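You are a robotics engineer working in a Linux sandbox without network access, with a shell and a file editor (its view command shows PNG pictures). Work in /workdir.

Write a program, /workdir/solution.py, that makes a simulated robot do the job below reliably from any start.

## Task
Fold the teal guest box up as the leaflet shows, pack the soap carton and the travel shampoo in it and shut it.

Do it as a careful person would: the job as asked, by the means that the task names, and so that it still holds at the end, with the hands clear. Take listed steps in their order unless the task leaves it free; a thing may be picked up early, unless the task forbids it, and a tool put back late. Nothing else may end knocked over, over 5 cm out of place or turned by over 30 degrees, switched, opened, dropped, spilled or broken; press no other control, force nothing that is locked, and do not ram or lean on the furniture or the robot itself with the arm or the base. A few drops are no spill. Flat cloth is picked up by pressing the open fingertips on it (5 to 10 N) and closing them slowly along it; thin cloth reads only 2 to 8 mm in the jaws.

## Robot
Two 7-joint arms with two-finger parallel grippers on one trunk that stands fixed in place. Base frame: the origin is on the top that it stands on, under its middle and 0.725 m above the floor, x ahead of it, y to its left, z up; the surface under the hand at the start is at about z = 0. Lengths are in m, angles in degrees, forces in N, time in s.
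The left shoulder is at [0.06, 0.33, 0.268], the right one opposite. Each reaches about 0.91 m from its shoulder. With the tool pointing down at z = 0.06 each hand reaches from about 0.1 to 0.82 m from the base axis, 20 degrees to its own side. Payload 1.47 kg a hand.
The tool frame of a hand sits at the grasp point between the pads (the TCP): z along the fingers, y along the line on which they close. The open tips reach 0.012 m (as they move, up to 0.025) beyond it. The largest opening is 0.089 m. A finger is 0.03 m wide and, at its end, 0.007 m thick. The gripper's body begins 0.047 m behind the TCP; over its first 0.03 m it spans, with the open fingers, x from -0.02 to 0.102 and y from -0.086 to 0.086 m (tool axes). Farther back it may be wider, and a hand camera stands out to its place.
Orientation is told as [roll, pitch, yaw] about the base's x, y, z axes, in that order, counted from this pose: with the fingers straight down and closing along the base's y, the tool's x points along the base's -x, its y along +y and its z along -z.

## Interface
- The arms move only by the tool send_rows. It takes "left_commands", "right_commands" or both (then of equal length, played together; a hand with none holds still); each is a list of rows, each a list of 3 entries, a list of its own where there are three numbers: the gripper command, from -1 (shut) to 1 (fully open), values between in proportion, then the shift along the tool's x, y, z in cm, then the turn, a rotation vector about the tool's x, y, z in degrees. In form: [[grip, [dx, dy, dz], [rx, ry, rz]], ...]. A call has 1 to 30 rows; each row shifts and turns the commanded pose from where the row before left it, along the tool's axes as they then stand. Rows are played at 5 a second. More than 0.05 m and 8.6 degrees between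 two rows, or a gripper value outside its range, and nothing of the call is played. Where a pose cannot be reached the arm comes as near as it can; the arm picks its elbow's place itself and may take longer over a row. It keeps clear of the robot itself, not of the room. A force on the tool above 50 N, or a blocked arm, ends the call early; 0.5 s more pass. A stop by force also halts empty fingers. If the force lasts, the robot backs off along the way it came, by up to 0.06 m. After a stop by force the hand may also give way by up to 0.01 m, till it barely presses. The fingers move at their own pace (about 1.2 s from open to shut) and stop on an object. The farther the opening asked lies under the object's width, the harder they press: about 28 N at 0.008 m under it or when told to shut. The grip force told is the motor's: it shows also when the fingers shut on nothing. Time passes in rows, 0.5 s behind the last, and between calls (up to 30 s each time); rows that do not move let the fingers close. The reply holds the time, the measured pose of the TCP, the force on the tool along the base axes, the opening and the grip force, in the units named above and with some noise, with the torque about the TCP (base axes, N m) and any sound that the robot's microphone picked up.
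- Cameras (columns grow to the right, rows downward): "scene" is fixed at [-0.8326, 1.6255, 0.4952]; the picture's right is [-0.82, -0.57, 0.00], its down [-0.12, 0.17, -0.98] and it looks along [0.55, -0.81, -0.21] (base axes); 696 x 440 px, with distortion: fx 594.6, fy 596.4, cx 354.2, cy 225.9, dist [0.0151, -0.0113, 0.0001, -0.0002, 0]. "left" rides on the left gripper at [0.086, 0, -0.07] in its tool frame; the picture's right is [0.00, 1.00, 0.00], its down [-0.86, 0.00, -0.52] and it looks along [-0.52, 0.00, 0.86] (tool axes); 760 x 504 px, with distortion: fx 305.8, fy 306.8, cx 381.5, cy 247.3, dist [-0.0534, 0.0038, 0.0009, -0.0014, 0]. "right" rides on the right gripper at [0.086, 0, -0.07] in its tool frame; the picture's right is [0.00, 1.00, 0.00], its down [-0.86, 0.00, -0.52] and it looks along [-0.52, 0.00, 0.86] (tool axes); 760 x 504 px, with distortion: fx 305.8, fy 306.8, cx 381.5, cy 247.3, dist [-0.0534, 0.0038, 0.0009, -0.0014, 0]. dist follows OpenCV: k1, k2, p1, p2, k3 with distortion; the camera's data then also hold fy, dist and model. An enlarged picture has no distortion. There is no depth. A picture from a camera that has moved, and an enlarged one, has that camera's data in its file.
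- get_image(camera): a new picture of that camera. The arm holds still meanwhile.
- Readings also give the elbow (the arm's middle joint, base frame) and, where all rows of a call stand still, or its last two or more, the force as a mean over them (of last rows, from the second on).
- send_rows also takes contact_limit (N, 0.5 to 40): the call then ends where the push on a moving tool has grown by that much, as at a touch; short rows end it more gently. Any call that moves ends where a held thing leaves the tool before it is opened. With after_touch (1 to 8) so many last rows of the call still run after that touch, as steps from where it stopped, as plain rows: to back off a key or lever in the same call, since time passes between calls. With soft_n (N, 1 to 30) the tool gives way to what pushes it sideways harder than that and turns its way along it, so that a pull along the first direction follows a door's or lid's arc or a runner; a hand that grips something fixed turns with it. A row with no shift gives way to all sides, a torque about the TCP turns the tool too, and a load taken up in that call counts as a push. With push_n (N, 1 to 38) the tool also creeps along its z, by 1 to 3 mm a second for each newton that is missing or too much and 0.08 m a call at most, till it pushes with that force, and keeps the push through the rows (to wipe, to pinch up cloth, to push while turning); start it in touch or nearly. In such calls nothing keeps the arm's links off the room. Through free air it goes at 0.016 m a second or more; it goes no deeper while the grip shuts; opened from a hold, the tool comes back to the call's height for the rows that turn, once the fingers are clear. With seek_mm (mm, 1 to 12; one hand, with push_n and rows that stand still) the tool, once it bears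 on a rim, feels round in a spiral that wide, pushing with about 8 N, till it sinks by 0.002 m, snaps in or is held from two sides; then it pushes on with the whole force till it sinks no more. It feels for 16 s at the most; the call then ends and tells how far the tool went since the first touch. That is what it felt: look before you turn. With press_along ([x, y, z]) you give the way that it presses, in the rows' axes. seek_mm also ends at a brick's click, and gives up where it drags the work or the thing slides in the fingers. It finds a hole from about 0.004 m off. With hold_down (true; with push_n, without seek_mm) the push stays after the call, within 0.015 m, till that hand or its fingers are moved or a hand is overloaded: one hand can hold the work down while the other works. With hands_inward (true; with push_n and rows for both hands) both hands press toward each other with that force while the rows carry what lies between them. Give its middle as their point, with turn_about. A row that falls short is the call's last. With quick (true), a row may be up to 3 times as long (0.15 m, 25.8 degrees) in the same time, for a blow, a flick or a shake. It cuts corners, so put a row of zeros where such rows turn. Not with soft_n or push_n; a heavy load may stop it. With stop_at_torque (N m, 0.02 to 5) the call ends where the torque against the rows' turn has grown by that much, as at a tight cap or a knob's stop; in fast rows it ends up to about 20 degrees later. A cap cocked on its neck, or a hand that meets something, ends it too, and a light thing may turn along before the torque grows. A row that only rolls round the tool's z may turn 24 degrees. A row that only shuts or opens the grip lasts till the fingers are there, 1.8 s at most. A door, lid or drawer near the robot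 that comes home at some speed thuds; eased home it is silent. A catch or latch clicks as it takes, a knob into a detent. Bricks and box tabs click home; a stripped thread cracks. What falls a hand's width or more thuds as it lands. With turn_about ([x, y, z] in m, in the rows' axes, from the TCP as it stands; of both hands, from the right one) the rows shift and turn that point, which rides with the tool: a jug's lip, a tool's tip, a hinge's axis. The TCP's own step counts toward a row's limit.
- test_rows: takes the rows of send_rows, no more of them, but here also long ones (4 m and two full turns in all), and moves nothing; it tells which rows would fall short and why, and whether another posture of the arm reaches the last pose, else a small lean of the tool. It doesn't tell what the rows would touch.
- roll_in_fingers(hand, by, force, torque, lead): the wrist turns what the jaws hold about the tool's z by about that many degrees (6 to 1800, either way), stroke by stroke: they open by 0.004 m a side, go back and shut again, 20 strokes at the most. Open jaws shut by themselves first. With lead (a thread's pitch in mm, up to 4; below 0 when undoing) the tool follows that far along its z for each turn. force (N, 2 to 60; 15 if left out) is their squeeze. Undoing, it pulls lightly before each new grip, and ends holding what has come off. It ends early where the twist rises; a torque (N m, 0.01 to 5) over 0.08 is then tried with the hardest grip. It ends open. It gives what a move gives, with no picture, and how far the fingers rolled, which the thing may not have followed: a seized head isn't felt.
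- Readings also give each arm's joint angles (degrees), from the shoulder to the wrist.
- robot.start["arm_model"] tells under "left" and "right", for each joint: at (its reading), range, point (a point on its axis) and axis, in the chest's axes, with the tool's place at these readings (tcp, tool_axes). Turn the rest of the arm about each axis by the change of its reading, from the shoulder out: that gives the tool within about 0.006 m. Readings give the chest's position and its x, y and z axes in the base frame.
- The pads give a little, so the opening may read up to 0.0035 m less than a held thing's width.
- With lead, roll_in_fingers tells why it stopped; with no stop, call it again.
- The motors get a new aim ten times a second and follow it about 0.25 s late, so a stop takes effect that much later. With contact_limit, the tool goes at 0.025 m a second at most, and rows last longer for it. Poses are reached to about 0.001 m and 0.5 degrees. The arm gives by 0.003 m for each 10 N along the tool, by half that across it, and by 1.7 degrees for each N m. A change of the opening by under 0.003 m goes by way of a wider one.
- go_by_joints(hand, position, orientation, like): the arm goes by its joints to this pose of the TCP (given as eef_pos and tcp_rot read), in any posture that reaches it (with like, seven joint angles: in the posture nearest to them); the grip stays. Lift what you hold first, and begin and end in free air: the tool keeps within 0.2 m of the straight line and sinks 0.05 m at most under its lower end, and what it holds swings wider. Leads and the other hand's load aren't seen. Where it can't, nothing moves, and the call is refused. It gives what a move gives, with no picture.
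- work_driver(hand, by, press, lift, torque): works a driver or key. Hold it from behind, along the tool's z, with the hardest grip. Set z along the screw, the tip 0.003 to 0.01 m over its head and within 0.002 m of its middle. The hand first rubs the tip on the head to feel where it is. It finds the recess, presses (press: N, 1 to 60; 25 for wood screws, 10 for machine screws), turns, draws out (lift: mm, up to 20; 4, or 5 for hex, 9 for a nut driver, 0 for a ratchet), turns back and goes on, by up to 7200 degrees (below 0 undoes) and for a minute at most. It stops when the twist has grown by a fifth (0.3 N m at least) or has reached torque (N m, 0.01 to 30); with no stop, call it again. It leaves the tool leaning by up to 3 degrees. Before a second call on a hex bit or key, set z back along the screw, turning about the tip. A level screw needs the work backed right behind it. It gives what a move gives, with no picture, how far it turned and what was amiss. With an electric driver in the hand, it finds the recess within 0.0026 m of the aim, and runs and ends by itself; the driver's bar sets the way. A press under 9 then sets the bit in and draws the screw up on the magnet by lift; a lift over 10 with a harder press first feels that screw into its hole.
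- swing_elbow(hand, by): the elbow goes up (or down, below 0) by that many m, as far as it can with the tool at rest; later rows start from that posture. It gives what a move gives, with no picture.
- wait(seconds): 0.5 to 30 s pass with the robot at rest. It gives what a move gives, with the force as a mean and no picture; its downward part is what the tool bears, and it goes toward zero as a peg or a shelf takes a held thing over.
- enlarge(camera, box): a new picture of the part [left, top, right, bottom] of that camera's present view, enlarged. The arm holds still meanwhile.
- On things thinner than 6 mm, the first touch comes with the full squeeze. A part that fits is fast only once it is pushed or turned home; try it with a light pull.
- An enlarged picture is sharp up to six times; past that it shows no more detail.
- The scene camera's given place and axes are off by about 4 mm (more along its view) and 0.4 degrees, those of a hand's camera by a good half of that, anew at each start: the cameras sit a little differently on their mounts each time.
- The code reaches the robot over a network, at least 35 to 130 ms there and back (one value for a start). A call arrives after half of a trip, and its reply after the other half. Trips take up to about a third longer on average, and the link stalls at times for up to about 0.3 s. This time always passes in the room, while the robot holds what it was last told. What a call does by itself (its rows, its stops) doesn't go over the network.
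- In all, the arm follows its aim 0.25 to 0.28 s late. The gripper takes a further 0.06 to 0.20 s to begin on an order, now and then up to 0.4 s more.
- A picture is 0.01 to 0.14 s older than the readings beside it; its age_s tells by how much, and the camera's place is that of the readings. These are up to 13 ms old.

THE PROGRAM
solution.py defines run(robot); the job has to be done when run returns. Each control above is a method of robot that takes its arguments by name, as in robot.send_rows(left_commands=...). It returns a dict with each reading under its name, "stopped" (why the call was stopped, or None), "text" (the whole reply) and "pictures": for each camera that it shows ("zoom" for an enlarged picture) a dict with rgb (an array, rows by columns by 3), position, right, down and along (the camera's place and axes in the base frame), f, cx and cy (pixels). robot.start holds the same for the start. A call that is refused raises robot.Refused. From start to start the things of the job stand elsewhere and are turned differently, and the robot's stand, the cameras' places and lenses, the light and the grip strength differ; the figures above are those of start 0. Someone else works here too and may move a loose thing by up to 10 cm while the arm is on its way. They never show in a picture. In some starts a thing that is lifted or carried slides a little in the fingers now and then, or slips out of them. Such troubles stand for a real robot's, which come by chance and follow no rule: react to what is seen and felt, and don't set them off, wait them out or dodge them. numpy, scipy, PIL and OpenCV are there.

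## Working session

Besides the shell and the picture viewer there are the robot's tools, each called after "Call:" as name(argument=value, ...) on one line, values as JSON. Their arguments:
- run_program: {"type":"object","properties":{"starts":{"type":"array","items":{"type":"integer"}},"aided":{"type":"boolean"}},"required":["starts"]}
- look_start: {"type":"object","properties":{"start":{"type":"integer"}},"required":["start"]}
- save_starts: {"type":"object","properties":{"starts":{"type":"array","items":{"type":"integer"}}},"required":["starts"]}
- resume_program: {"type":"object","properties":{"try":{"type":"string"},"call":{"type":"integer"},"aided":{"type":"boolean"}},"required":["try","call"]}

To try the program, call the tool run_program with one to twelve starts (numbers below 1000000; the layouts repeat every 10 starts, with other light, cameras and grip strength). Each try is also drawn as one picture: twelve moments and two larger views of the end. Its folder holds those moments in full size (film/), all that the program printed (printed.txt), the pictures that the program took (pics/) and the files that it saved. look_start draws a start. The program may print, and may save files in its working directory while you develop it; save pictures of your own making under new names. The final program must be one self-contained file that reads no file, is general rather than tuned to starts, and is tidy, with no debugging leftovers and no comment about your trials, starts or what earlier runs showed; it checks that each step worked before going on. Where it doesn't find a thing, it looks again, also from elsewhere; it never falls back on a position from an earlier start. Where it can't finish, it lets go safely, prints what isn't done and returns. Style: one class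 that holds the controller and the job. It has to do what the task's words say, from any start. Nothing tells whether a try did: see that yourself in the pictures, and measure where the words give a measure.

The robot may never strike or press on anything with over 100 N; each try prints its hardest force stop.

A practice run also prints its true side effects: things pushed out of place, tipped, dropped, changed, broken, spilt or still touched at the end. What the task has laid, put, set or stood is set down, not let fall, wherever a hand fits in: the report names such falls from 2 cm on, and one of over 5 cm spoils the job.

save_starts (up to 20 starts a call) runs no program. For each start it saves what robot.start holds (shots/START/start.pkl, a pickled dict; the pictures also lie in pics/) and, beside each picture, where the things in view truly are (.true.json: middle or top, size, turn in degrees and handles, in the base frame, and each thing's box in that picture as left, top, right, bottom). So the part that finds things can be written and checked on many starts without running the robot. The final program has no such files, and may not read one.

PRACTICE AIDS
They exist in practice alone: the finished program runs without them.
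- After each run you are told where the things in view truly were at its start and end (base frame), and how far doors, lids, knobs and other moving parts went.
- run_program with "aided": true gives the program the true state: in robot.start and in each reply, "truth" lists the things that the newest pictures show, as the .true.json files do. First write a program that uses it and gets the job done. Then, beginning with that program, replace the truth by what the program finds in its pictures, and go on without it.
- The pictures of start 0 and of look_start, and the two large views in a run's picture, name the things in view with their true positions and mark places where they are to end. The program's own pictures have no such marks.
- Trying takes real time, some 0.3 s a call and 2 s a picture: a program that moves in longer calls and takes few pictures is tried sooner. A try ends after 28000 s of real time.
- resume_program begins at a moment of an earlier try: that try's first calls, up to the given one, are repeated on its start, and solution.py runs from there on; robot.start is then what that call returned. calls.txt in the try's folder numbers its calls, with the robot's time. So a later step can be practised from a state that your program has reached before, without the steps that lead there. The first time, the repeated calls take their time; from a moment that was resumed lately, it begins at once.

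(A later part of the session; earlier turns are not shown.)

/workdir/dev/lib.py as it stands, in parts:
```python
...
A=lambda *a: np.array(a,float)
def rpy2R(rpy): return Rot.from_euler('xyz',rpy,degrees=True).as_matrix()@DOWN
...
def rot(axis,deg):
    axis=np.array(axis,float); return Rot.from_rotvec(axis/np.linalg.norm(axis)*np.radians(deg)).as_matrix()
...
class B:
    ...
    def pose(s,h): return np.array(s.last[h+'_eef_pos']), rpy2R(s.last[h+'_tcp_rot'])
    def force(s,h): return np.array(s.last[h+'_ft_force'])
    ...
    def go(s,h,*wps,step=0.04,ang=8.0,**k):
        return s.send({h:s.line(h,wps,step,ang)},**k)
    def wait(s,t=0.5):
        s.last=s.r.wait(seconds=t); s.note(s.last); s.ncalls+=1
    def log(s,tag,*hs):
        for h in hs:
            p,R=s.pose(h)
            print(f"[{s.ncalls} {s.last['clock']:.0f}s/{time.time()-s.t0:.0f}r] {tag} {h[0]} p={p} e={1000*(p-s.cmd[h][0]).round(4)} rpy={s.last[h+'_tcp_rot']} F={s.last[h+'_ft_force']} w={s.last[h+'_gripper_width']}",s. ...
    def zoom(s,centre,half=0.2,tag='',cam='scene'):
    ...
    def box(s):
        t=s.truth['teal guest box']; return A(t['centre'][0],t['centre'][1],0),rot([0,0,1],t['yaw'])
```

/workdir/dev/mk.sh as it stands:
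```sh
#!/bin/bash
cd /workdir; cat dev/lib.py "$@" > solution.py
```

Call:
resume_program(try="006_start1", call=15)

```text
start 1: the program ran to its end; ended at 99 s after 55 calls; force stops 2, the hardest at 50 N; side effects: none; picture: runs/007_start1/film.png
truly, at the start (base frame, m): teal guest box middle [0.199, 0.208, 0.001], turned 73.0 degrees; soap carton middle [0.16, -0.071, 0.012], turned 161.0 degrees; teal guest box inside top [0.195, 0.209, 0.002], turned 73.0 degrees; travel shampoo middle [0.102, 0.669, 0.011], turned 112.0 degrees; teal guest box front wall middle [0.282, 0.182, 0.001], turned to 0.0 degrees (shut 90.0, open 0.0); teal guest box left front ear middle [0.246, 0.074, 0.001], turned to -0.0 degrees (shut 90.0, open 0.0); teal guest box right front ear middle [0.315, 0.292, 0.001], turned to -0.0 degrees (shut 90.0, open 0.0); teal guest box left outer wall middle [0.163, 0.094, 0.001], turned to -0.0 degrees (shut 90.0, open 0.0); teal guest box left wall top middle [0.153, 0.064, 0.001], turned to 0.0 degrees (shut 90.0, open 0.0); teal guest box left inner wall middle [0.144, 0.034, 0.001], turned to 0.0 degrees (shut 90.0, open 0.0); teal guest box right outer wall middle [0.234, 0.323, 0.001], turned to -0.0 degrees (shut 90.0, open 0.0); teal guest box right wall top middle [0.244, 0.353, 0.001], turned to 0.0 degrees (shut 90.0, open 0.0)
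truly, at the end (base frame, m): teal guest box middle [0.251, 0.086, 0.001], turned 46.0 degrees; soap carton middle [0.249, -0.418, 0.012], turned 161.0 degrees; teal guest box inside top [0.248, 0.089, 0.002], turned 46.0 degrees; travel shampoo middle [0.102, 0.669, 0.011], turned 112.0 degrees; teal guest box left front ear middle [0.234, -0.056, 0.001], turned to 0.1 degrees (shut 90.0, open 0.0); teal guest box left inner wall middle [0.125, -0.045, 0.001], turned to 0.0 degrees (shut 90.0, open 0.0); teal guest box left wall top middle [0.146, -0.023, 0.001], turned to 0.1 degrees (shut 90.0, open 0.0); teal guest box left outer wall middle [0.168, 0.0, 0.001], turned to -0.0 degrees (shut 90.0, open 0.0); teal guest box front wall middle [0.314, 0.026, 0.001], turned to 0.0 degrees (shut 90.0, open 0.0); teal guest box right front ear middle [0.392, 0.109, 0.001], turned to 0.0 degrees (shut 90.0, open 0.0); teal guest box back wall middle [0.188, 0.147, 0.001], turned to -0.0 degrees (shut 90.0, open 0.0); teal guest box right outer wall middle [0.334, 0.173, 0.001], turned to -0.0 degrees (shut 90.0, open 0.0); teal guest box left lid wing middle [0.052, 0.133, 0.001], turned to 0.2 degrees (shut 90.0, open 0.0); teal guest box right wall top middle [0.356, 0.195, 0.001], turned to 0.0 degrees (shut 90.0, open 0.0); teal guest box lid middle [0.126, 0.207, 0.001], turned to 0.0 degrees (shut 90.0, open 0.0); teal guest box right back ear middle [0.268, 0.228, 0.001], turned to 0.0 degrees (shut 90.0, open 0.0)
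truly, parts that move: teal guest box front wall turns from 90 (shut) to 0 (open) degrees: 0 at the start, 0 to 0.2 on the way, 0 at the end; teal guest box left front ear turns from 90 (shut) to 0 (open) degrees: -0 at the start, -0 to 0.1 on the way, 0.1 at the end; teal guest box right front ear turns from 90 (shut) to 0 (open) degrees: -0 at the start, -0 to -0 on the way, 0 at the end; teal guest box left outer wall turns from 90 (shut) to 0 (open) degrees: -0 at the start, -0 to -0 on the way, -0 at the end; teal guest box left wall top turns from 90 (shut) to 0 (open) degrees: 0 at the start, 0 to 0.1 on the way, 0.1 at the end; teal guest box left inner wall turns from 90 (shut) to 0 (open) degrees: 0 at the start, 0 to 0 on the way, 0 at the end; teal guest box right outer wall turns from 90 (shut) to 0 (open) degrees: -0 at the start, -0 to 0.1 on the way, -0 at the end; teal guest box right wall top turns from 90 (shut) to 0 (open) degrees: 0 at the start, 0 to 0 on the way, 0 at the end
[4 36s/9r] touch -1 [0, 0, 0] r p=[ 0.2499 -0.2199  0.0243] e=[0. 0. 0.] rpy=[-0.2, 0.0, 0.2] F=[-0.7, 0.4, 1.2] w=0.0 stopped in row 5 (right hand): the force on the tool changed by as much as was asked; the commanded pose now lies on the row's line, as far along as the tool got
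    [([-0.5, 0.2, 0.1], -2.0), ([-0.1, -0.4, 0.1], 4.0), ([0.8, 1.2, 0.3], -4.0)]
[13 47s/22r] touch -1 [0, 12, 0] r p=[ 0.2508 -0.2198  0.027 ] e=[0. 0. 0.] rpy=[-0.1, 11.8, 0.1] F=[0.9, 0.9, -0.3] w=0.0 stopped in row 6 (right hand): the force on the tool changed by as much as was asked; the commanded pose now lies on the row's line, as far along as the tool got
    [([-0.3, -8.4, 15.1], 0.56), ([-0.3, -10.2, 17.1], 0.6), ([0.1, -11.9, 20.9], 0.57)]
[22 58s/36r] touch -1 [0, 35, 0] r p=[ 0.25   -0.2201  0.0284] e=[0. 0. 0.] rpy=[-0.1, 35.2, -0.3] F=[0.0, 0.2, 1.9] w=0.0 stopped in row 5 (right hand): the force on the tool changed by as much as was asked; the commanded pose now lies on the row's line, as far along as the tool got
    [([-0.6, -10.9, 19.0], 0.57), ([0.6, -10.2, 19.5], 0.52), ([-0.5, -10.5, 18.3], 0.57)]
[31 69s/51r] touch -1 [20, 0, 0] r p=[ 0.2503 -0.2209  0.0244] e=[0. 0. 0.] rpy=[20.1, 0.0, 0.0] F=[-0.1, 0.4, 1.4] w=0.0 stopped in row 6 (right hand): the force on the tool changed by as much as was asked; the commanded pose now lies on the row's line, as far along as the tool got
    [([-2.0, -17.1, 32.6], 0.52), ([-1.3, -20.5, 33.4], 0.61), ([1.2, -19.0, 34.8], 0.55)]
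[40 81s/64r] touch 1 [0, 0, 0] r p=[ 0.2498 -0.2186  0.0123] e=[0. 0. 0.] rpy=[0.0, 0.0, -0.1] F=[0.9, 0.1, 1.3] w=0.089 stopped in row 9 (right hand): the force on the tool changed by as much as was asked; the commanded pose now lies on the row's line, as far along as the tool got
    [([-0.6, -2.0, 5.6], 0.36), ([0.6, -4.0, 5.3], 0.75), ([-1.9, 0.0, 5.4], -0.0)]
[49 92s/78r] touch 1 [0, 20, 0] r p=[ 0.2507 -0.2197  0.0167] e=[0. 0. 0.] rpy=[-0.1, 20.1, -0.1] F=[0.4, -1.4, 2.4] w=0.0889 stopped in row 7 (right hand): the force on the tool changed by as much as was asked; the commanded pose now lies on the row's line, as far along as the tool got
    [([0.1, -0.6, 3.0], 0.2), ([0.5, -1.0, 4.7], 0.21), ([-0.7, -1.6, 5.2], 0.31)]
```

```bash
cd /workdir
cat > dev/e.py <<'EOF'
def run(robot):
    b=B(robot); h='right'; b.grip[h]=0.8
    p,R=b.pose(h)
    b.go(h,(p+A(0,0,0.03),R))
    b.zoom(A(0.22,0.05,0),0.3,'start')
    for g,N,d,dy in [(-1,8,(-0.03,0),0),(-1,20,(-0.03,0),0),(0,15,(0,0),-20),(0.5,25,(0,0),-20),(-1,3,(0,0.03),0)]:
        c,Rb=b.box(); R=Rb@rpy2R([0,0,-90])
        b.go(h,(c+A(0,0,0.04),R,g)); b.go(h,(None,None,g))
        b.go(h,(c+A(0,0,0.0),R),step=0.004,contact_limit=3)
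        b.go(h,(None,None),(None,None),(None,None),(None,None),(None,None),push_n=N); b.log(f'push {g} {N}',h)
        b.go(h,(b.cmd[h][0]+A(*d,0),rot([0,0,1],dy)@R),step=0.004,ang=3,push_n=N); b.log('drag',h)
        b.go(h,(b.cmd[h][0]+A(0,0,0.02),None))
        b.zoom(A(0.22,0.05,0),0.3,'after')
    print(b.last['text'][:0])
EOF
dev/mk.sh dev/e.py
```

```text
(no output)
```

Call:
resume_program(try="006_start1", call=16, aided=true)

```text
start 1: the program ran to its end; ended at 78 s after 38 calls; force stops 0; side effects: none; picture: runs/008_start1/film.png
truly, at the start (base frame, m): teal guest box middle [0.199, 0.208, 0.001], turned 73.0 degrees; soap carton middle [0.16, -0.071, 0.012], turned 161.0 degrees; teal guest box inside top [0.195, 0.209, 0.002], turned 73.0 degrees; travel shampoo middle [0.102, 0.669, 0.011], turned 112.0 degrees; teal guest box front wall middle [0.282, 0.182, 0.001], turned to 0.0 degrees (shut 90.0, open 0.0); teal guest box left front ear middle [0.246, 0.074, 0.001], turned to -0.0 degrees (shut 90.0, open 0.0); teal guest box right front ear middle [0.315, 0.292, 0.001], turned to -0.0 degrees (shut 90.0, open 0.0); teal guest box left outer wall middle [0.163, 0.094, 0.001], turned to -0.0 degrees (shut 90.0, open 0.0); teal guest box left wall top middle [0.153, 0.064, 0.001], turned to 0.0 degrees (shut 90.0, open 0.0); teal guest box left inner wall middle [0.144, 0.034, 0.001], turned to 0.0 degrees (shut 90.0, open 0.0); teal guest box right outer wall middle [0.234, 0.323, 0.001], turned to -0.0 degrees (shut 90.0, open 0.0); teal guest box right wall top middle [0.244, 0.353, 0.001], turned to 0.0 degrees (shut 90.0, open 0.0)
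truly, at the end (base frame, m): teal guest box middle [0.222, 0.106, 0.001], turned 46.0 degrees; soap carton middle [0.249, -0.418, 0.012], turned 161.0 degrees; teal guest box inside top [0.22, 0.109, 0.002], turned 46.0 degrees; travel shampoo middle [0.102, 0.669, 0.011], turned 112.0 degrees; teal guest box back wall middle [0.16, 0.168, 0.001], turned to -0.0 degrees (shut 90.0, open 0.0); teal guest box front wall middle [0.285, 0.045, 0.001], turned to 0.2 degrees (shut 90.0, open 0.0); teal guest box right outer wall middle [0.306, 0.192, 0.001], turned to 0.1 degrees (shut 90.0, open 0.0); teal guest box right back ear middle [0.241, 0.248, 0.001], turned to 0.0 degrees (shut 90.0, open 0.0); teal guest box left outer wall middle [0.139, 0.021, 0.001], turned to 0.0 degrees (shut 90.0, open 0.0); teal guest box right wall top middle [0.328, 0.215, 0.001], turned to 0.0 degrees (shut 90.0, open 0.0); teal guest box right front ear middle [0.364, 0.128, 0.001], turned to -0.0 degrees (shut 90.0, open 0.0); teal guest box left back ear middle [0.081, 0.085, 0.001], turned to 0.0 degrees (shut 90.0, open 0.0); teal guest box lid middle [0.098, 0.228, 0.001], turned to 0.0 degrees (shut 90.0, open 0.0); teal guest box left front ear middle [0.204, -0.035, 0.001], turned to 0.1 degrees (shut 90.0, open 0.0); teal guest box left wall top middle [0.117, -0.002, 0.001], turned to 0.1 degrees (shut 90.0, open 0.0); teal guest box right inner wall middle [0.35, 0.237, 0.001], turned to -0.0 degrees (shut 90.0, open 0.0)
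truly, parts that move: teal guest box front wall turns from 90 (shut) to 0 (open) degrees: 0 at the start, 0 to 0.2 on the way, 0.2 at the end; teal guest box left front ear turns from 90 (shut) to 0 (open) degrees: -0 at the start, -0 to 0.1 on the way, 0.1 at the end; teal guest box right front ear turns from 90 (shut) to 0 (open) degrees: -0 at the start, -0 to -0 on the way, -0 at the end; teal guest box left outer wall turns from 90 (shut) to 0 (open) degrees: -0 at the start, -0 to 0.2 on the way, 0 at the end; teal guest box left wall top turns from 90 (shut) to 0 (open) degrees: 0 at the start, 0 to 0.1 on the way, 0.1 at the end; teal guest box left inner wall turns from 90 (shut) to 0 (open) degrees: 0 at the start, 0 to 0 on the way, 0 at the end; teal guest box right outer wall turns from 90 (shut) to 0 (open) degrees: -0 at the start, -0 to 0.2 on the way, 0.1 at the end; teal guest box right wall top turns from 90 (shut) to 0 (open) degrees: 0 at the start, 0 to 0 on the way, 0 at the end
   <3> start: box=[0.251, 0.086, 0.001] yaw=46.0 tilt=0
[7 38s/16r] push -1 8 r p=[0.2505 0.0871 0.0264] e=[0. 0. 0.] rpy=[-0.1, 0.1, -43.9] F=[-1.9, -1.6, 8.0] w=0.0 
[8 40s/22r] drag r p=[0.2218 0.0863 0.0261] e=[0. 0. 0.] rpy=[0.3, -0.1, -44.0] F=[2.4, -0.4, 8.6] w=0.0 
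   <10> after: box=[0.237, 0.089, 0.001] yaw=46.0 tilt=0
[14 46s/35r] push -1 20 r p=[0.2352 0.0907 0.0259] e=[0. 0. 0.] rpy=[-0.3, 0.0, -43.8] F=[-2.4, -7.7, 20.4] w=0.0 
[15 48s/42r] drag r p=[0.211  0.0943 0.0262] e=[0. 0. 0.] rpy=[1.1, -0.1, -44.4] F=[6.3, -2.3, 20.9] w=0.0 
   <17> after: box=[0.222, 0.094, 0.001] yaw=46.0 tilt=0
[21 55s/53r] push 0 15 r p=[0.217  0.0911 0.0245] e=[0. 0. 0.] rpy=[-1.0, 0.1, -43.4] F=[-0.6, -3.3, 16.1] w=0.0462 
[22 57s/58r] drag r p=[0.2178 0.0918 0.0246] e=[0. 0. 0.] rpy=[0.1, -0.1, -63.7] F=[0.2, -1.9, 14.0] w=0.0462 
   <24> after: box=[0.222, 0.095, 0.001] yaw=46.0 tilt=0
[28 64s/71r] push 0.5 25 r p=[0.2234 0.0958 0.0199] e=[0. 0. 0.] rpy=[-0.5, -0.1, -44.2] F=[-2.2, -8.4, 24.7] w=0.0704 
[29 66s/75r] drag r p=[0.2251 0.1012 0.0174] e=[0. 0. 0.] rpy=[1.4, 0.8, -63.3] F=[1.2, -0.8, 19.8] w=0.071 
   <31> after: box=[0.222, 0.096, 0.001] yaw=45.0 tilt=0
[35 74s/89r] push -1 3 r p=[0.2224 0.0965 0.0263] e=[0. 0. 0.] rpy=[0.1, -0.1, -44.9] F=[-0.8, -0.7, 2.7] w=0.0001 
[36 76s/94r] drag r p=[0.2222 0.1263 0.0263] e=[0. 0. 0.] rpy=[0.0, -0.1, -44.9] F=[0.0, -2.1, 4.4] w=0.0001 
   <38> after: box=[0.222, 0.106, 0.001] yaw=46.0 tilt=0
```

```bash
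cd /workdir
cat >> dev/lib.py <<'EOF'
def tool(z,x):
    z=np.array(z,float); z/=np.linalg.norm(z); x=np.array(x,float); x=x-z*(x@z); x/=np.linalg.norm(x)
    return np.column_stack([x,np.cross(z,x),z])
L=0.0245
EOF
cat > dev/e.py <<'EOF'
def run(robot):
    b=B(robot); h='right'; c,Rb=b.box(); W=lambda u,v,z: c+Rb@A(u,v,z)/1000
    U,V,Z=Rb.T
    Rr=tool(-Z,-V); Rl=tool(-Z,V)
    Rr=Rb@rpy2R([0,0,-90]); Rr=tool(-Z,-V) 
    print(b.last.keys())
    b.go(h,(A(0.27,-0.1,0.12),None))
    b.go(h,(W(-40,-100,60),Rr)); b.log('r',h)
    b.go('left',(A(0.33,0.55,0.3),None,-1),(W(30,60,200),Rl),(W(30,40,40),Rl)); b.log('l','left')
    b.go('left',(W(30,40,0),Rl),step=0.004,contact_limit=3)
    b.go('left',*[(None,None)]*8,push_n=25,hold_down=True); b.log('hold','left')
    b.go(h,(W(-40,-100,35),Rr))
    b.go(h,(W(-40,-100,0),Rr),step=0.004,contact_limit=3)
    b.go(h,*[(None,None)]*5,push_n=8); b.log('press',h)
    for i in range(3):
        b.go(h,(b.cmd[h][0]+V*0.008,None),step=0.003,push_n=8); F=Rb.T@b.force(h); print(F,F[1]/F[2])
    b.go(h,(b.cmd[h][0]+Z*0.01,None),(W(-40,-138,35),Rr))
    b.go(h,(W(-40,-138,0),Rr),step=0.004,contact_limit=3); b.log('table',h)
    b.zoom(W(-40,-110,20),0.12,'at edge')
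    b.go(h,(b.cmd[h][0]+Z*0.0002,None),(b.cmd[h][0]+Z*0.0002+V*0.015,None),step=0.001,contact_limit=4); b.log('edge',h,'left')
    print(Rb.T@(b.pose(h)[0]-c))
    p0=b.cmd[h][0]
    for th in (0,2,5,10,20,30):
        t=np.radians(th)
        b.go(h,(p0+V*(0.0015+0.0585*(1-np.cos(t)))+Z*0.0585*np.sin(t),None),step=0.002); print(th,Rb.T@(b.pose(h)[0]-c),Rb.T@b.force(h))
        if th in (5,30): b.zoom(W(-40,-110,20),0.12,f'lift {th}')
EOF
dev/mk.sh dev/e.py
```

```text
(no output)
```

Call:
resume_program(try="008_start1", call=54, aided=true)

```text
start 1: the program ran to its end; ended at 118 s after 24 calls; force stops 0; side effects: guestbox is still touched; picture: runs/009_start1/film.png
truly, at the start (base frame, m): teal guest box middle [0.199, 0.208, 0.001], turned 73.0 degrees; soap carton middle [0.16, -0.071, 0.012], turned 161.0 degrees; teal guest box inside top [0.195, 0.209, 0.002], turned 73.0 degrees; travel shampoo middle [0.102, 0.669, 0.011], turned 112.0 degrees; teal guest box front wall middle [0.282, 0.182, 0.001], turned to 0.0 degrees (shut 90.0, open 0.0); teal guest box left front ear middle [0.246, 0.074, 0.001], turned to -0.0 degrees (shut 90.0, open 0.0); teal guest box right front ear middle [0.315, 0.292, 0.001], turned to -0.0 degrees (shut 90.0, open 0.0); teal guest box left outer wall middle [0.163, 0.094, 0.001], turned to -0.0 degrees (shut 90.0, open 0.0); teal guest box left wall top middle [0.153, 0.064, 0.001], turned to 0.0 degrees (shut 90.0, open 0.0); teal guest box left inner wall middle [0.144, 0.034, 0.001], turned to 0.0 degrees (shut 90.0, open 0.0); teal guest box right outer wall middle [0.234, 0.323, 0.001], turned to -0.0 degrees (shut 90.0, open 0.0); teal guest box right wall top middle [0.244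, 0.353, 0.001], turned to 0.0 degrees (shut 90.0, open 0.0)
truly, at the end (base frame, m): teal guest box middle [0.224, 0.104, 0.001], turned 46.0 degrees; soap carton middle [0.249, -0.418, 0.012], turned 161.0 degrees; teal guest box inside top [0.221, 0.107, 0.002], turned 46.0 degrees; travel shampoo middle [0.102, 0.669, 0.011], turned 112.0 degrees; teal guest box back wall middle [0.161, 0.165, 0.001], turned to 0.0 degrees (shut 90.0, open 0.0); teal guest box front wall middle [0.287, 0.044, 0.001], turned to -0.0 degrees (shut 90.0, open 0.0); teal guest box left front ear middle [0.207, -0.038, 0.001], turned to 0.1 degrees (shut 90.0, open 0.0); teal guest box right back ear middle [0.242, 0.246, 0.001], turned to 0.0 degrees (shut 90.0, open 0.0); teal guest box right outer wall middle [0.308, 0.191, 0.001], turned to 0.0 degrees (shut 90.0, open 0.0); teal guest box right wall top middle [0.33, 0.213, 0.001], turned to 0.0 degrees (shut 90.0, open 0.0); teal guest box lid middle [0.099, 0.225, 0.001], turned to -0.0 degrees (shut 90.0, open 0.0); teal guest box left back ear middle [0.083, 0.082, 0.001], turned to 0.0 degrees (shut 90.0, open 0.0); teal guest box right front ear middle [0.366, 0.127, 0.001], turned to 0.0 degrees (shut 90.0, open 0.0); teal guest box left outer wall middle [0.141, 0.018, 0.001], turned to 0.0 degrees (shut 90.0, open 0.0); teal guest box right lid wing middle [0.17, 0.302, 0.001], turned to 0.2 degrees (shut 90.0, open 0.0); teal guest box right inner wall middle [0.351, 0.235, 0.001], turned to 0.0 degrees (shut 90.0, open 0.0)
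truly, parts that move: teal guest box front wall turns from 90 (shut) to 0 (open) degrees: 0 at the start, 0 to 8.6 on the way, -0 at the end; teal guest box left front ear turns from 90 (shut) to 0 (open) degrees: -0 at the start, -0 to 0.1 on the way, 0.1 at the end; teal guest box right front ear turns from 90 (shut) to 0 (open) degrees: -0 at the start, -0 to -0 on the way, 0 at the end; teal guest box left outer wall turns from 90 (shut) to 0 (open) degrees: -0 at the start, -0 to -0 on the way, 0 at the end; teal guest box left wall top turns from 90 (shut) to 0 (open) degrees: 0 at the start, 0 to 0.1 on the way, 0.1 at the end; teal guest box left inner wall turns from 90 (shut) to 0 (open) degrees: 0 at the start, 0 to 0 on the way, 0 at the end; teal guest box right outer wall turns from 90 (shut) to 0 (open) degrees: -0 at the start, -0 to -0 on the way, 0 at the end; teal guest box right wall top turns from 90 (shut) to 0 (open) degrees: 0 at the start, 0 to 0 on the way, 0 at the end
dict_keys(['stopped', 'text', 'clock', 'left_eef_pos', 'left_tcp_rot', 'left_ft_force', 'left_ft_torque', 'left_gripper_width', 'left_gripper_force', 'left_joint angles', 'left_elbow', 'right_eef_pos', 'right_tcp_rot', 'right_ft_force', 'right_ft_torque', 'right_gripper_width', 'right_gripper_force', 'right_joint angles', 'right_elbow', 'chest position', 'chest axes', '2.14 times; it has an f, cx and cy of its own', 'truth', 'pictures', 'arm_model'])
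[2 86s/9r] r r p=[0.2688 0.0085 0.0607] e=[1.7 0.7 0.7] rpy=[-0.2, 0.2, 135.8] F=[0.2, 0.6, 0.7] w=0.0001 
[3 92s/17r] l l p=[0.2134 0.1547 0.0379] e=[-1.7 -0.7 -2.1] rpy=[-0.1, 0.3, -43.9] F=[-0.3, 0.1, -0.7] w=0.0 
[5 96s/25r] hold l p=[0.2147 0.1549 0.0261] e=[0. 0. 0.] rpy=[-0.2, 0.2, -43.8] F=[-6.9, 6.6, 27.0] w=0.0 
[8 100s/35r] press r p=[0.269  0.0088 0.0265] e=[0. 0. 0.] rpy=[-0.2, 0.2, 136.0] F=[-2.9, -2.2, 8.1] w=0.0001 
[ 0.0226 -2.7585  6.4   ] -0.4310203913358433
[-0.1858 -2.5427  6.1   ] -0.4168407482701315
[-0.9845 -3.7311  8.2   ] -0.45500636868195043
[13 107s/50r] table r p=[ 0.2926 -0.0181  0.0244] e=[0. 0. 0.] rpy=[0.4, -0.1, 136.1] F=[-0.4, -0.6, -0.2] w=0.0001 stopped in row 4 (right hand): the force on the tool changed by as much as was asked; the commanded pose now lies on the row's line, as far along as the tool got
   <15> at edge: box=[0.224, 0.105, 0.001] yaw=46.0 tilt=0
[16 109s/58r] edge r p=[ 0.29   -0.0165  0.0257] e=[0. 0. 0.] rpy=[0.4, -0.1, 136.1] F=[0.9, 0.0, 0.7] w=0.0001 stopped in row 7 (right hand): the force on the tool changed by as much as was asked; the commanded pose now lies on the row's line, as far along as the tool got
[16 109s/58r] edge l p=[0.215  0.1547 0.026 ] e=[ 0.3 -0.2 -0.1] rpy=[-0.1, 0.1, -43.8] F=[-4.8, 6.3, 24.6] w=0.0 stopped in row 7 (right hand): the force on the tool changed by as much as was asked; the commanded pose now lies on the row's line, as far along as the tool got
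[-0.0416 -0.1333  0.0257]
0 [-0.0416 -0.1332  0.0259] [ 0.7271 -2.9123 -0.8   ]
2 [-0.0416 -0.1332  0.0272] [-1.6368 -4.639   0.9   ]
5 [-0.0418 -0.1331  0.0301] [-0.2701 -3.3192 -0.1   ]
   <20> lift 5: box=[0.224, 0.105, 0.001] yaw=46.0 tilt=0 FW=4
10 [-0.0417 -0.1323  0.0347] [-0.0469 -2.6866 -0.6   ]
20 [-0.0417 -0.1281  0.0454] [-0.2183 -0.3498  0.8   ]
30 [-0.0417 -0.1254  0.0541] [-0.3075 -1.4091  0.1   ]
   <24> lift 30: box=[0.224, 0.104, 0.001] yaw=46.0 tilt=0
```

```bash
cd /workdir
cat > dev/e.py <<'EOF'
def run(robot):
    b=B(robot); h='right'; c,Rb=b.box(); W=lambda u,v,z: c+Rb@A(u,v,z)/1000
    U,V,Z=Rb.T; Rr=tool(-Z,-V); b.cmd[h]=(b.cmd[h][0],Rr)
    p=b.cmd[h][0]
    b.go(h,(p-Z*0.001-V*0.002,None),(p-Z*0.001+V*0.015,None),step=0.001,contact_limit=6); b.log('edge',h)
    print(Rb.T@(b.pose(h)[0]-c))
    al=list(Rr.T@V)
    b.go(h,(b.cmd[h][0]-Z*0.0005,None),*[(None,None)]*5,push_n=9,press_along=al); print(Rb.T@(b.pose(h)[0]-c),Rb.T@b.force(h),b.last['stopped'])
    t0=0
    for th in (5,10,20,30):
        t=np.radians(th)
        b.go(h,(b.cmd[h][0]+0.0585*(V*(np.cos(t0)-np.cos(t))+Z*(np.sin(t)-np.sin(t0))),None),step=0.002,push_n=9 if th<25 else 5,press_along=al); print(th,Rb.T@(b.pose(h)[0]-c),Rb.T@b.force(h),b.last['stopped'])
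        t0=t
        b.zoom(W(-40,-110,20),0.12,f'lift {th}')
EOF
dev/mk.sh dev/e.py
```

```text
(no output)
```

Call:
resume_program(try="009_start1", call=69, aided=true)

```text
start 1: the program ran to its end; ended at 119 s after 11 calls; force stops 0; side effects: guestbox is still touched; picture: runs/010_start1/film.png
truly, at the start (base frame, m): teal guest box middle [0.199, 0.208, 0.001], turned 73.0 degrees; soap carton middle [0.16, -0.071, 0.012], turned 161.0 degrees; teal guest box inside top [0.195, 0.209, 0.002], turned 73.0 degrees; travel shampoo middle [0.102, 0.669, 0.011], turned 112.0 degrees; teal guest box front wall middle [0.282, 0.182, 0.001], turned to 0.0 degrees (shut 90.0, open 0.0); teal guest box left front ear middle [0.246, 0.074, 0.001], turned to -0.0 degrees (shut 90.0, open 0.0); teal guest box right front ear middle [0.315, 0.292, 0.001], turned to -0.0 degrees (shut 90.0, open 0.0); teal guest box left outer wall middle [0.163, 0.094, 0.001], turned to -0.0 degrees (shut 90.0, open 0.0); teal guest box left wall top middle [0.153, 0.064, 0.001], turned to 0.0 degrees (shut 90.0, open 0.0); teal guest box left inner wall middle [0.144, 0.034, 0.001], turned to 0.0 degrees (shut 90.0, open 0.0); teal guest box right outer wall middle [0.234, 0.323, 0.001], turned to -0.0 degrees (shut 90.0, open 0.0); teal guest box right wall top middle [0.244, 0.353, 0.001], turned to 0.0 degrees (shut 90.0, open 0.0)
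truly, at the end (base frame, m): teal guest box middle [0.224, 0.105, 0.001], turned 46.0 degrees; soap carton middle [0.249, -0.418, 0.012], turned 161.0 degrees; teal guest box inside top [0.221, 0.107, 0.002], turned 46.0 degrees; travel shampoo middle [0.102, 0.669, 0.011], turned 112.0 degrees; teal guest box back wall middle [0.161, 0.166, 0.001], turned to 0.0 degrees (shut 90.0, open 0.0); teal guest box front wall middle [0.286, 0.044, 0.003], turned to 4.2 degrees (shut 90.0, open 0.0); teal guest box left front ear middle [0.206, -0.037, 0.003], turned to 0.1 degrees (shut 90.0, open 0.0); teal guest box right back ear middle [0.242, 0.246, 0.001], turned to 0.0 degrees (shut 90.0, open 0.0); teal guest box right outer wall middle [0.307, 0.191, 0.001], turned to 0.0 degrees (shut 90.0, open 0.0); teal guest box right wall top middle [0.329, 0.213, 0.001], turned to 0.0 degrees (shut 90.0, open 0.0); teal guest box lid middle [0.099, 0.226, 0.001], turned to -0.0 degrees (shut 90.0, open 0.0); teal guest box left back ear middle [0.083, 0.083, 0.001], turned to 0.0 degrees (shut 90.0, open 0.0); teal guest box left outer wall middle [0.14, 0.019, 0.001], turned to 0.0 degrees (shut 90.0, open 0.0); teal guest box right front ear middle [0.365, 0.127, 0.003], turned to 0.0 degrees (shut 90.0, open 0.0); teal guest box right lid wing middle [0.17, 0.302, 0.001], turned to 0.2 degrees (shut 90.0, open 0.0); teal guest box right inner wall middle [0.351, 0.235, 0.001], turned to 0.0 degrees (shut 90.0, open 0.0)
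truly, parts that move: teal guest box front wall turns from 90 (shut) to 0 (open) degrees: 0 at the start, 0 to 19 on the way, 4.2 at the end; teal guest box left front ear turns from 90 (shut) to 0 (open) degrees: -0 at the start, -0 to 0.1 on the way, 0.1 at the end; teal guest box right front ear turns from 90 (shut) to 0 (open) degrees: -0 at the start, -0 to -0 on the way, 0 at the end; teal guest box left outer wall turns from 90 (shut) to 0 (open) degrees: -0 at the start, -0 to -0 on the way, 0 at the end; teal guest box left wall top turns from 90 (shut) to 0 (open) degrees: 0 at the start, 0 to 0.1 on the way, 0.1 at the end; teal guest box left inner wall turns from 90 (shut) to 0 (open) degrees: 0 at the start, 0 to 0 on the way, 0 at the end; teal guest box right outer wall turns from 90 (shut) to 0 (open) degrees: -0 at the start, -0 to -0 on the way, 0 at the end; teal guest box right wall top turns from 90 (shut) to 0 (open) degrees: 0 at the start, 0 to 0 on the way, 0 at the end
[1 110s/6r] edge r p=[ 0.29   -0.0162  0.0246] e=[0. 0. 0.] rpy=[0.7, 0.2, 136.1] F=[1.1, -0.1, -0.2] w=0.0003 stopped in row 12 (right hand): the force on the tool changed by as much as was asked; the commanded pose now lies on the row's line, as far along as the tool got
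[-0.0413 -0.1317  0.0246]
[-0.0417 -0.1315  0.0246] [-0.2299 -9.1191  0.7   ] None
5 [-0.0419 -0.1314  0.0288] [ 0.4175 -8.4939  0.2   ] None
   <5> lift 5: box=[0.224, 0.105, 0.001] yaw=46.0 tilt=0 FW=4
10 [-0.0421 -0.1305  0.0341] [ 0.4746 -9.2728 -0.7   ] None
   <7> lift 10: box=[0.224, 0.105, 0.001] yaw=46.0 tilt=0 FW=10
20 [-0.0421 -0.128   0.0435] [-0.6442 -8.5461  0.6   ] None
   <9> lift 20: box=[0.224, 0.105, 0.001] yaw=46.0 tilt=0 FW=19
30 [-0.0408 -0.1214  0.0535] [ 0.8583  0.5508 -0.2   ] None
   <11> lift 30: box=[0.224, 0.105, 0.001] yaw=46.0 tilt=0 FW=4
```

```bash
cd /workdir
cat > dev/e.py <<'EOF'
def run(robot):
    b=B(robot); h='right'; c,Rb=b.box(); W=lambda u,v,z: c+Rb@A(u,v,z)/1000
    U,V,Z=Rb.T; Rr=tool(-Z,-V); b.cmd[h]=(b.cmd[h][0],Rr)
    Rl=rot(U,-25)@tool(-Z,V)
    b.go('left',(b.cmd['left'][0]+Z*0.01,None),(W(50,55,40),Rl)); b.go('left',(W(50,55,0),Rl),step=0.004,contact_limit=3)
    b.go('left',*[(None,None)]*8,push_n=25,press_along=list(Rl.T@-Z),hold_down=True); b.log('hold','left')
    b.go(h,(W(-45,-140,50),None),(W(-45,-140,25),None),step=0.01)
    b.go(h,(W(-45,-120,25),None),step=0.001,contact_limit=6); b.log('edge',h)
    al=list(Rr.T@V)
    b.go(h,*[(None,None)]*4,push_n=9,press_along=al)
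    p=b.cmd[h][0]; t0=np.radians(4)
    b.go(h,*[(p+0.0585*(V*(np.cos(t0)-np.cos(t))+Z*(np.sin(t)-np.sin(t0))),None) for t in np.radians(np.arange(6,36,2))],push_n=9,press_along=al); print(Rb.T@(b.pose(h)[0]-c),Rb.T@b.force(h),b.last['stopped'])
    cen=W(-20,-70,20)
    b.zoom(cen,0.15,'lift')
    def at(th,r):
        t=np.radians(th); return W(-45,-58.3-r*np.cos(t)-np.sin(t)-15,1+r*np.sin(t)-np.cos(t)+24.5)
    b.go(h,(W(-45,-135,50),None),step=0.005); b.zoom(cen,0.15,'rel')
    for th in (60,90,120,150,172):
        b.go(h,(W(-45,-135,32),None),step=0.01)
        path=[(W(-45,-110,32),None)]+[(at(a,45),None) for a in range(50,th,10)]+[(at(th,45),None)]
        b.go(h,*path,step=0.006); print(th,Rb.T@(b.pose(h)[0]-c),Rb.T@b.force(h),b.last['stopped'])
        b.zoom(cen,0.15,f'fold {th}')
        b.go(h,*path[::-1][1:],step=0.01); b.zoom(cen,0.15,f'rel {th}')
    b.wait(20); b.zoom(cen,0.15,f'later')
EOF
dev/mk.sh dev/e.py
```

```text
(no output)
```

Call:
resume_program(try="010_start1", call=80, aided=true)

```text
start 1: the program ran to its end; ended at 225 s after 39 calls; force stops 0; side effects: guestbox is still touched; picture: runs/011_start1/film.png
truly, at the start (base frame, m): teal guest box middle [0.199, 0.208, 0.001], turned 73.0 degrees; soap carton middle [0.16, -0.071, 0.012], turned 161.0 degrees; teal guest box inside top [0.195, 0.209, 0.002], turned 73.0 degrees; travel shampoo middle [0.102, 0.669, 0.011], turned 112.0 degrees; teal guest box front wall middle [0.282, 0.182, 0.001], turned to 0.0 degrees (shut 90.0, open 0.0); teal guest box left front ear middle [0.246, 0.074, 0.001], turned to -0.0 degrees (shut 90.0, open 0.0); teal guest box right front ear middle [0.315, 0.292, 0.001], turned to -0.0 degrees (shut 90.0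, open 0.0); teal guest box left outer wall middle [0.163, 0.094, 0.001], turned to -0.0 degrees (shut 90.0, open 0.0); teal guest box left wall top middle [0.153, 0.064, 0.001], turned to 0.0 degrees (shut 90.0, open 0.0); teal guest box left inner wall middle [0.144, 0.034, 0.001], turned to 0.0 degrees (shut 90.0, open 0.0); teal guest box right outer wall middle [0.234, 0.323, 0.001], turned to -0.0 degrees (shut 90.0, open 0.0); teal guest box right wall top middle [0.244, 0.353, 0.001], turned to 0.0 degrees (shut 90.0, open 0.0)
truly, at the end (base frame, m): teal guest box middle [0.201, 0.13, 0.001], turned 42.0 degrees; soap carton middle [0.249, -0.418, 0.012], turned 161.0 degrees; teal guest box inside top [0.199, 0.133, 0.002], turned 42.0 degrees; travel shampoo middle [0.102, 0.669, 0.011], turned 112.0 degrees; teal guest box front wall middle [0.26, 0.066, 0.004], turned to 5.9 degrees (shut 90.0, open 0.0); teal guest box back wall middle [0.142, 0.195, 0.001], turned to -0.0 degrees (shut 90.0, open 0.0); teal guest box right outer wall middle [0.29, 0.211, 0.001], turned to 0.0 degrees (shut 90.0, open 0.0); teal guest box left front ear middle [0.174, -0.01, 0.004], turned to 0.0 degrees (shut 90.0, open 0.0); teal guest box right back ear middle [0.228, 0.271, 0.001], turned to 0.0 degrees (shut 90.0, open 0.0); teal guest box right wall top middle [0.313, 0.232, 0.001], turned to 0.0 degrees (shut 90.0, open 0.0); teal guest box right front ear middle [0.343, 0.144, 0.004], turned to -0.0 degrees (shut 90.0, open 0.0); teal guest box left outer wall middle [0.113, 0.05, 0.001], turned to -0.0 degrees (shut 90.0, open 0.0); teal guest box right inner wall middle [0.336, 0.253, 0.001], turned to -0.0 degrees (shut 90.0, open 0.0); teal guest box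 left back ear middle [0.059, 0.117, 0.001], turned to 0.0 degrees (shut 90.0, open 0.0); teal guest box lid middle [0.084, 0.259, 0.001], turned to 0.0 degrees (shut 90.0, open 0.0); teal guest box left wall top middle [0.089, 0.029, 0.001], turned to 0.1 degrees (shut 90.0, open 0.0)
truly, parts that move: teal guest box front wall turns from 90 (shut) to 0 (open) degrees: 0 at the start, 0 to 18.9 on the way, 5.9 at the end; teal guest box left front ear turns from 90 (shut) to 0 (open) degrees: -0 at the start, -0 to 0.1 on the way, 0 at the end; teal guest box right front ear turns from 90 (shut) to 0 (open) degrees: -0 at the start, -0 to -0 on the way, -0 at the end; teal guest box left outer wall turns from 90 (shut) to 0 (open) degrees: -0 at the start, -0 to -0 on the way, -0 at the end; teal guest box left wall top turns from 90 (shut) to 0 (open) degrees: 0 at the start, 0 to 0.1 on the way, 0.1 at the end; teal guest box left inner wall turns from 90 (shut) to 0 (open) degrees: 0 at the start, 0 to 0 on the way, 0 at the end; teal guest box right outer wall turns from 90 (shut) to 0 (open) degrees: -0 at the start, -0 to -0 on the way, 0 at the end; teal guest box right wall top turns from 90 (shut) to 0 (open) degrees: 0 at the start, 0 to 0 on the way, 0 at the end
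[3 122s/6r] hold l p=[0.2137 0.1551 0.0266] e=[0. 0. 0.] rpy=[0.0, 0.1, -44.0] F=[0.9, 0.7, -0.1] w=0.0 stopped in row 2 (left hand): the arm was blocked (arm near the robot's body); the commanded pose is now the measured one
[5 129s/19r] edge r p=[ 0.2784 -0.0114  0.0247] e=[-0.7 -0.7 -0.3] rpy=[0.5, -0.3, 136.1] F=[1.1, -0.9, 0.6] w=0.0003 
[-0.0455 -0.043   0.0534] [-0.5681 -0.1315 -0.1   ] None
   <9> lift: box=[0.201, 0.13, 0.001] yaw=42.0 tilt=0 FW=6
   <11> rel: box=[0.201, 0.13, 0.001] yaw=42.0 tilt=0 FW=6
60 [-0.046  -0.0962  0.0631] [ 0.0025  0.1414 -0.2   ] None
   <14> fold 60: box=[0.201, 0.13, 0.001] yaw=42.0 tilt=0 FW=6
   <16> rel 60: box=[0.201, 0.13, 0.001] yaw=42.0 tilt=0 FW=6
90 [-0.0452 -0.074   0.0693] [-1.0568  0.2306 -1.3   ] None
   <19> fold 90: box=[0.201, 0.13, 0.001] yaw=42.0 tilt=0 FW=6
   <21> rel 90: box=[0.201, 0.13, 0.001] yaw=42.0 tilt=0 FW=6
120 [-0.0453 -0.052   0.0643] [0.2877 0.2779 0.1   ] None
   <24> fold 120: box=[0.201, 0.13, 0.001] yaw=42.0 tilt=0 FW=6
   <26> rel 120: box=[0.201, 0.13, 0.001] yaw=42.0 tilt=0 FW=6
150 [-0.0456 -0.0339  0.0481] [-0.1537 -0.7045  0.1   ] None
   <29> fold 150: box=[0.201, 0.13, 0.001] yaw=42.0 tilt=0 FW=6
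   <31> rel 150: box=[0.201, 0.13, 0.001] yaw=42.0 tilt=0 FW=6
172 [-0.0454 -0.0288  0.0322] [ 0.2729 -0.5705  0.    ] None
   <35> fold 172: box=[0.201, 0.13, 0.001] yaw=42.0 tilt=0 FW=6
   <37> rel 172: box=[0.201, 0.13, 0.001] yaw=42.0 tilt=0 FW=6
   <39> later: box=[0.201, 0.13, 0.001] yaw=42.0 tilt=0 FW=6
```

```bash
cd /workdir
cat > dev/e.py <<'EOF'
def run(robot):
    b=B(robot); h='right'; c,Rb=b.box(); W=lambda u,v,z: c+Rb@A(u,v,z)/1000
    U,V,Z=Rb.T; Rr=tool(-Z,-V); b.cmd[h]=(b.cmd[h][0],Rr)
    b.go(h,(W(-45,-140,50),None),(W(-45,-140,25),None),step=0.01)
    b.go(h,(W(-45,-120,25),None),step=0.001,contact_limit=6); b.log('edge',h)
    al=list(Rr.T@V)
    b.go(h,*[(None,None)]*4,push_n=9,press_along=al)
    p=b.cmd[h][0]; t0=np.radians(4)
    b.go(h,*[(p+0.0585*(V*(np.cos(t0)-np.cos(t))+Z*(np.sin(t)-np.sin(t0))),None) for t in np.radians(np.arange(6,36,2))],push_n=9,press_along=al); print(Rb.T@(b.pose(h)[0]-c),Rb.T@b.force(h),b.last['stopped'])
    cen=W(-20,-70,20)
    b.zoom(cen,0.15,'lift')
    R2=rot(U,25)@Rr
    def tip(u,v,z): return (W(u,v,z)-R2@A(-0.015,0,L),R2)
    def at(th,r):
        t=np.radians(th); return tip(-45,-58.3-r*np.cos(t)-np.sin(t),1+r*np.sin(t)-np.cos(t))
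    b.go(h,(W(-45,-150,50),None),tip(-45,-125,25),step=0.005); b.zoom(cen,0.15,'rel')
    for th in (60,90,120,150,172):
        b.go(h,tip(-45,-125,14),step=0.01)
        path=[tip(-45,-100,14)]+[at(a,45) for a in range(40,th,10)]+[at(th,45)]
        b.go(h,*path,step=0.008); print(th,Rb.T@(b.pose(h)[0]-c),Rb.T@b.force(h),b.last['stopped'])
        if b.last['stopped']: b.zoom(cen,0.2,'stopped'); break
        b.zoom(cen,0.15,f'fold {th}')
        b.go(h,*path[::-1][1:],step=0.015); b.zoom(cen,0.15,f'rel {th}')
    b.wait(20); b.zoom(cen,0.15,f'later')
EOF
dev/mk.sh dev/e.py
```

```text
(no output)
```

Call:
resume_program(try="010_start1", call=80, aided=true)

```text
start 1: the program ran to its end; ended at 208 s after 35 calls; force stops 0; side effects: guestbox is still touched; picture: runs/012_start1/film.png
truly, at the start (base frame, m): teal guest box middle [0.199, 0.208, 0.001], turned 73.0 degrees; soap carton middle [0.16, -0.071, 0.012], turned 161.0 degrees; teal guest box inside top [0.195, 0.209, 0.002], turned 73.0 degrees; travel shampoo middle [0.102, 0.669, 0.011], turned 112.0 degrees; teal guest box front wall middle [0.282, 0.182, 0.001], turned to 0.0 degrees (shut 90.0, open 0.0); teal guest box left front ear middle [0.246, 0.074, 0.001], turned to -0.0 degrees (shut 90.0, open 0.0); teal guest box right front ear middle [0.315, 0.292, 0.001], turned to -0.0 degrees (shut 90.0, open 0.0); teal guest box left outer wall middle [0.163, 0.094, 0.001], turned to -0.0 degrees (shut 90.0, open 0.0); teal guest box left wall top middle [0.153, 0.064, 0.001], turned to 0.0 degrees (shut 90.0, open 0.0); teal guest box left inner wall middle [0.144, 0.034, 0.001], turned to 0.0 degrees (shut 90.0, open 0.0); teal guest box right outer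 wall middle [0.234, 0.323, 0.001], turned to -0.0 degrees (shut 90.0, open 0.0); teal guest box right wall top middle [0.244, 0.353, 0.001], turned to 0.0 degrees (shut 90.0, open 0.0)
truly, at the end (base frame, m): teal guest box middle [0.225, 0.103, 0.001], turned 46.0 degrees; soap carton middle [0.249, -0.418, 0.012], turned 161.0 degrees; teal guest box inside top [0.223, 0.106, 0.002], turned 46.0 degrees; travel shampoo middle [0.102, 0.669, 0.011], turned 112.0 degrees; teal guest box back wall middle [0.163, 0.164, 0.001], turned to 0.0 degrees (shut 90.0, open 0.0); teal guest box front wall middle [0.266, 0.063, 0.03], turned to 93.6 degrees (shut 90.0, open 0.0); teal guest box left front ear middle [0.202, -0.026, 0.029], turned to -39.8 degrees (shut 90.0, open 0.0); teal guest box right back ear middle [0.244, 0.245, 0.001], turned to 0.0 degrees (shut 90.0, open 0.0); teal guest box right outer wall middle [0.309, 0.189, 0.001], turned to 0.0 degrees (shut 90.0, open 0.0); teal guest box right wall top middle [0.331, 0.211, 0.001], turned to -0.0 degrees (shut 90.0, open 0.0); teal guest box lid middle [0.101, 0.225, 0.001], turned to -0.0 degrees (shut 90.0, open 0.0); teal guest box right front ear middle [0.354, 0.129, 0.029], turned to -39.8 degrees (shut 90.0, open 0.0); teal guest box left outer wall middle [0.141, 0.017, 0.001], turned to 0.0 degrees (shut 90.0, open 0.0); teal guest box left back ear middle [0.084, 0.081, 0.001], turned to 0.0 degrees (shut 90.0, open 0.0); teal guest box right lid wing middle [0.173, 0.301, 0.001], turned to 0.2 degrees (shut 90.0, open 0.0); teal guest box right inner wall middle [0.353, 0.233, 0.001], turned to -0.0 degrees (shut 90.0, open 0.0)
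truly, parts that move: teal guest box front wall turns from 90 (shut) to 0 (open) degrees: 0 at the start, 0 to 163.2 on the way, 93.6 at the end; teal guest box left front ear turns from 90 (shut) to 0 (open) degrees: -0 at the start, -71.9 to 0.1 on the way, -39.8 at the end; teal guest box right front ear turns from 90 (shut) to 0 (open) degrees: -0 at the start, -71.9 to -0 on the way, -39.8 at the end; teal guest box left outer wall turns from 90 (shut) to 0 (open) degrees: -0 at the start, -0 to -0 on the way, 0 at the end; teal guest box left wall top turns from 90 (shut) to 0 (open) degrees: 0 at the start, 0 to 0.1 on the way, 0.1 at the end; teal guest box left inner wall turns from 90 (shut) to 0 (open) degrees: 0 at the start, 0 to 0 on the way, 0 at the end; teal guest box right outer wall turns from 90 (shut) to 0 (open) degrees: -0 at the start, -0 to -0 on the way, 0 at the end; teal guest box right wall top turns from 90 (shut) to 0 (open) degrees: 0 at the start, 0 to 0 on the way, -0 at the end
[2 124s/10r] edge r p=[ 0.2871 -0.0191  0.0255] e=[0. 0. 0.] rpy=[0.5, -0.3, 136.1] F=[0.9, -2.3, 0.0] w=0.0003 stopped in row 13 (right hand): the force on the tool changed by as much as was asked; the commanded pose now lies on the row's line, as far along as the tool got
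[-0.0455 -0.1211  0.0544] [-0.1756 -6.0083  1.    ] None
   <6> lift: box=[0.224, 0.104, 0.001] yaw=46.0 tilt=0 FW=36
   <8> rel: box=[0.224, 0.104, 0.001] yaw=46.0 tilt=0 FW=14
60 [-0.0457 -0.1036  0.0541] [-0.3572 -0.2059 -0.7   ] None
   <11> fold 60: box=[0.224, 0.104, 0.001] yaw=46.0 tilt=0 FW=63
   <13> rel 60: box=[0.224, 0.104, 0.001] yaw=46.0 tilt=0 FW=35
90 [-0.0449 -0.0805  0.0617] [ 0.6552 -2.9817 -0.6   ] None
   <16> fold 90: box=[0.224, 0.104, 0.001] yaw=46.0 tilt=0 FW=94
   <18> rel 90: box=[0.224, 0.104, 0.001] yaw=46.0 tilt=0 FW=48
120 [-0.0458 -0.0583  0.0573] [-0.4538 -1.6894  0.6   ] None
   <21> fold 120: box=[0.225, 0.104, 0.001] yaw=46.0 tilt=0 FW=123
   <23> rel 120: box=[0.225, 0.104, 0.001] yaw=46.0 tilt=0 FW=66
150 [-0.0457 -0.0443  0.0431] [-3.6136 -8.4942  8.5   ] None
   <26> fold 150: box=[0.225, 0.103, 0.001] yaw=46.0 tilt=0 FW=147 LFE=-18 RFE=-18
   <28> rel 150: box=[0.225, 0.103, 0.001] yaw=46.0 tilt=0 FW=81 LFE=-9 RFE=-9
172 [-0.0454 -0.0398  0.0352] [-10.3264  -8.1649  30.3   ] None
   <31> fold 172: box=[0.225, 0.103, 0.001] yaw=46.0 tilt=0 FW=163 LFE=-72 RFE=-72
   <33> rel 172: box=[0.225, 0.103, 0.001] yaw=46.0 tilt=0 FW=94 LFE=-40 RFE=-40
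   <35> later: box=[0.225, 0.103, 0.001] yaw=46.0 tilt=0 FW=94 LFE=-40 RFE=-40
```

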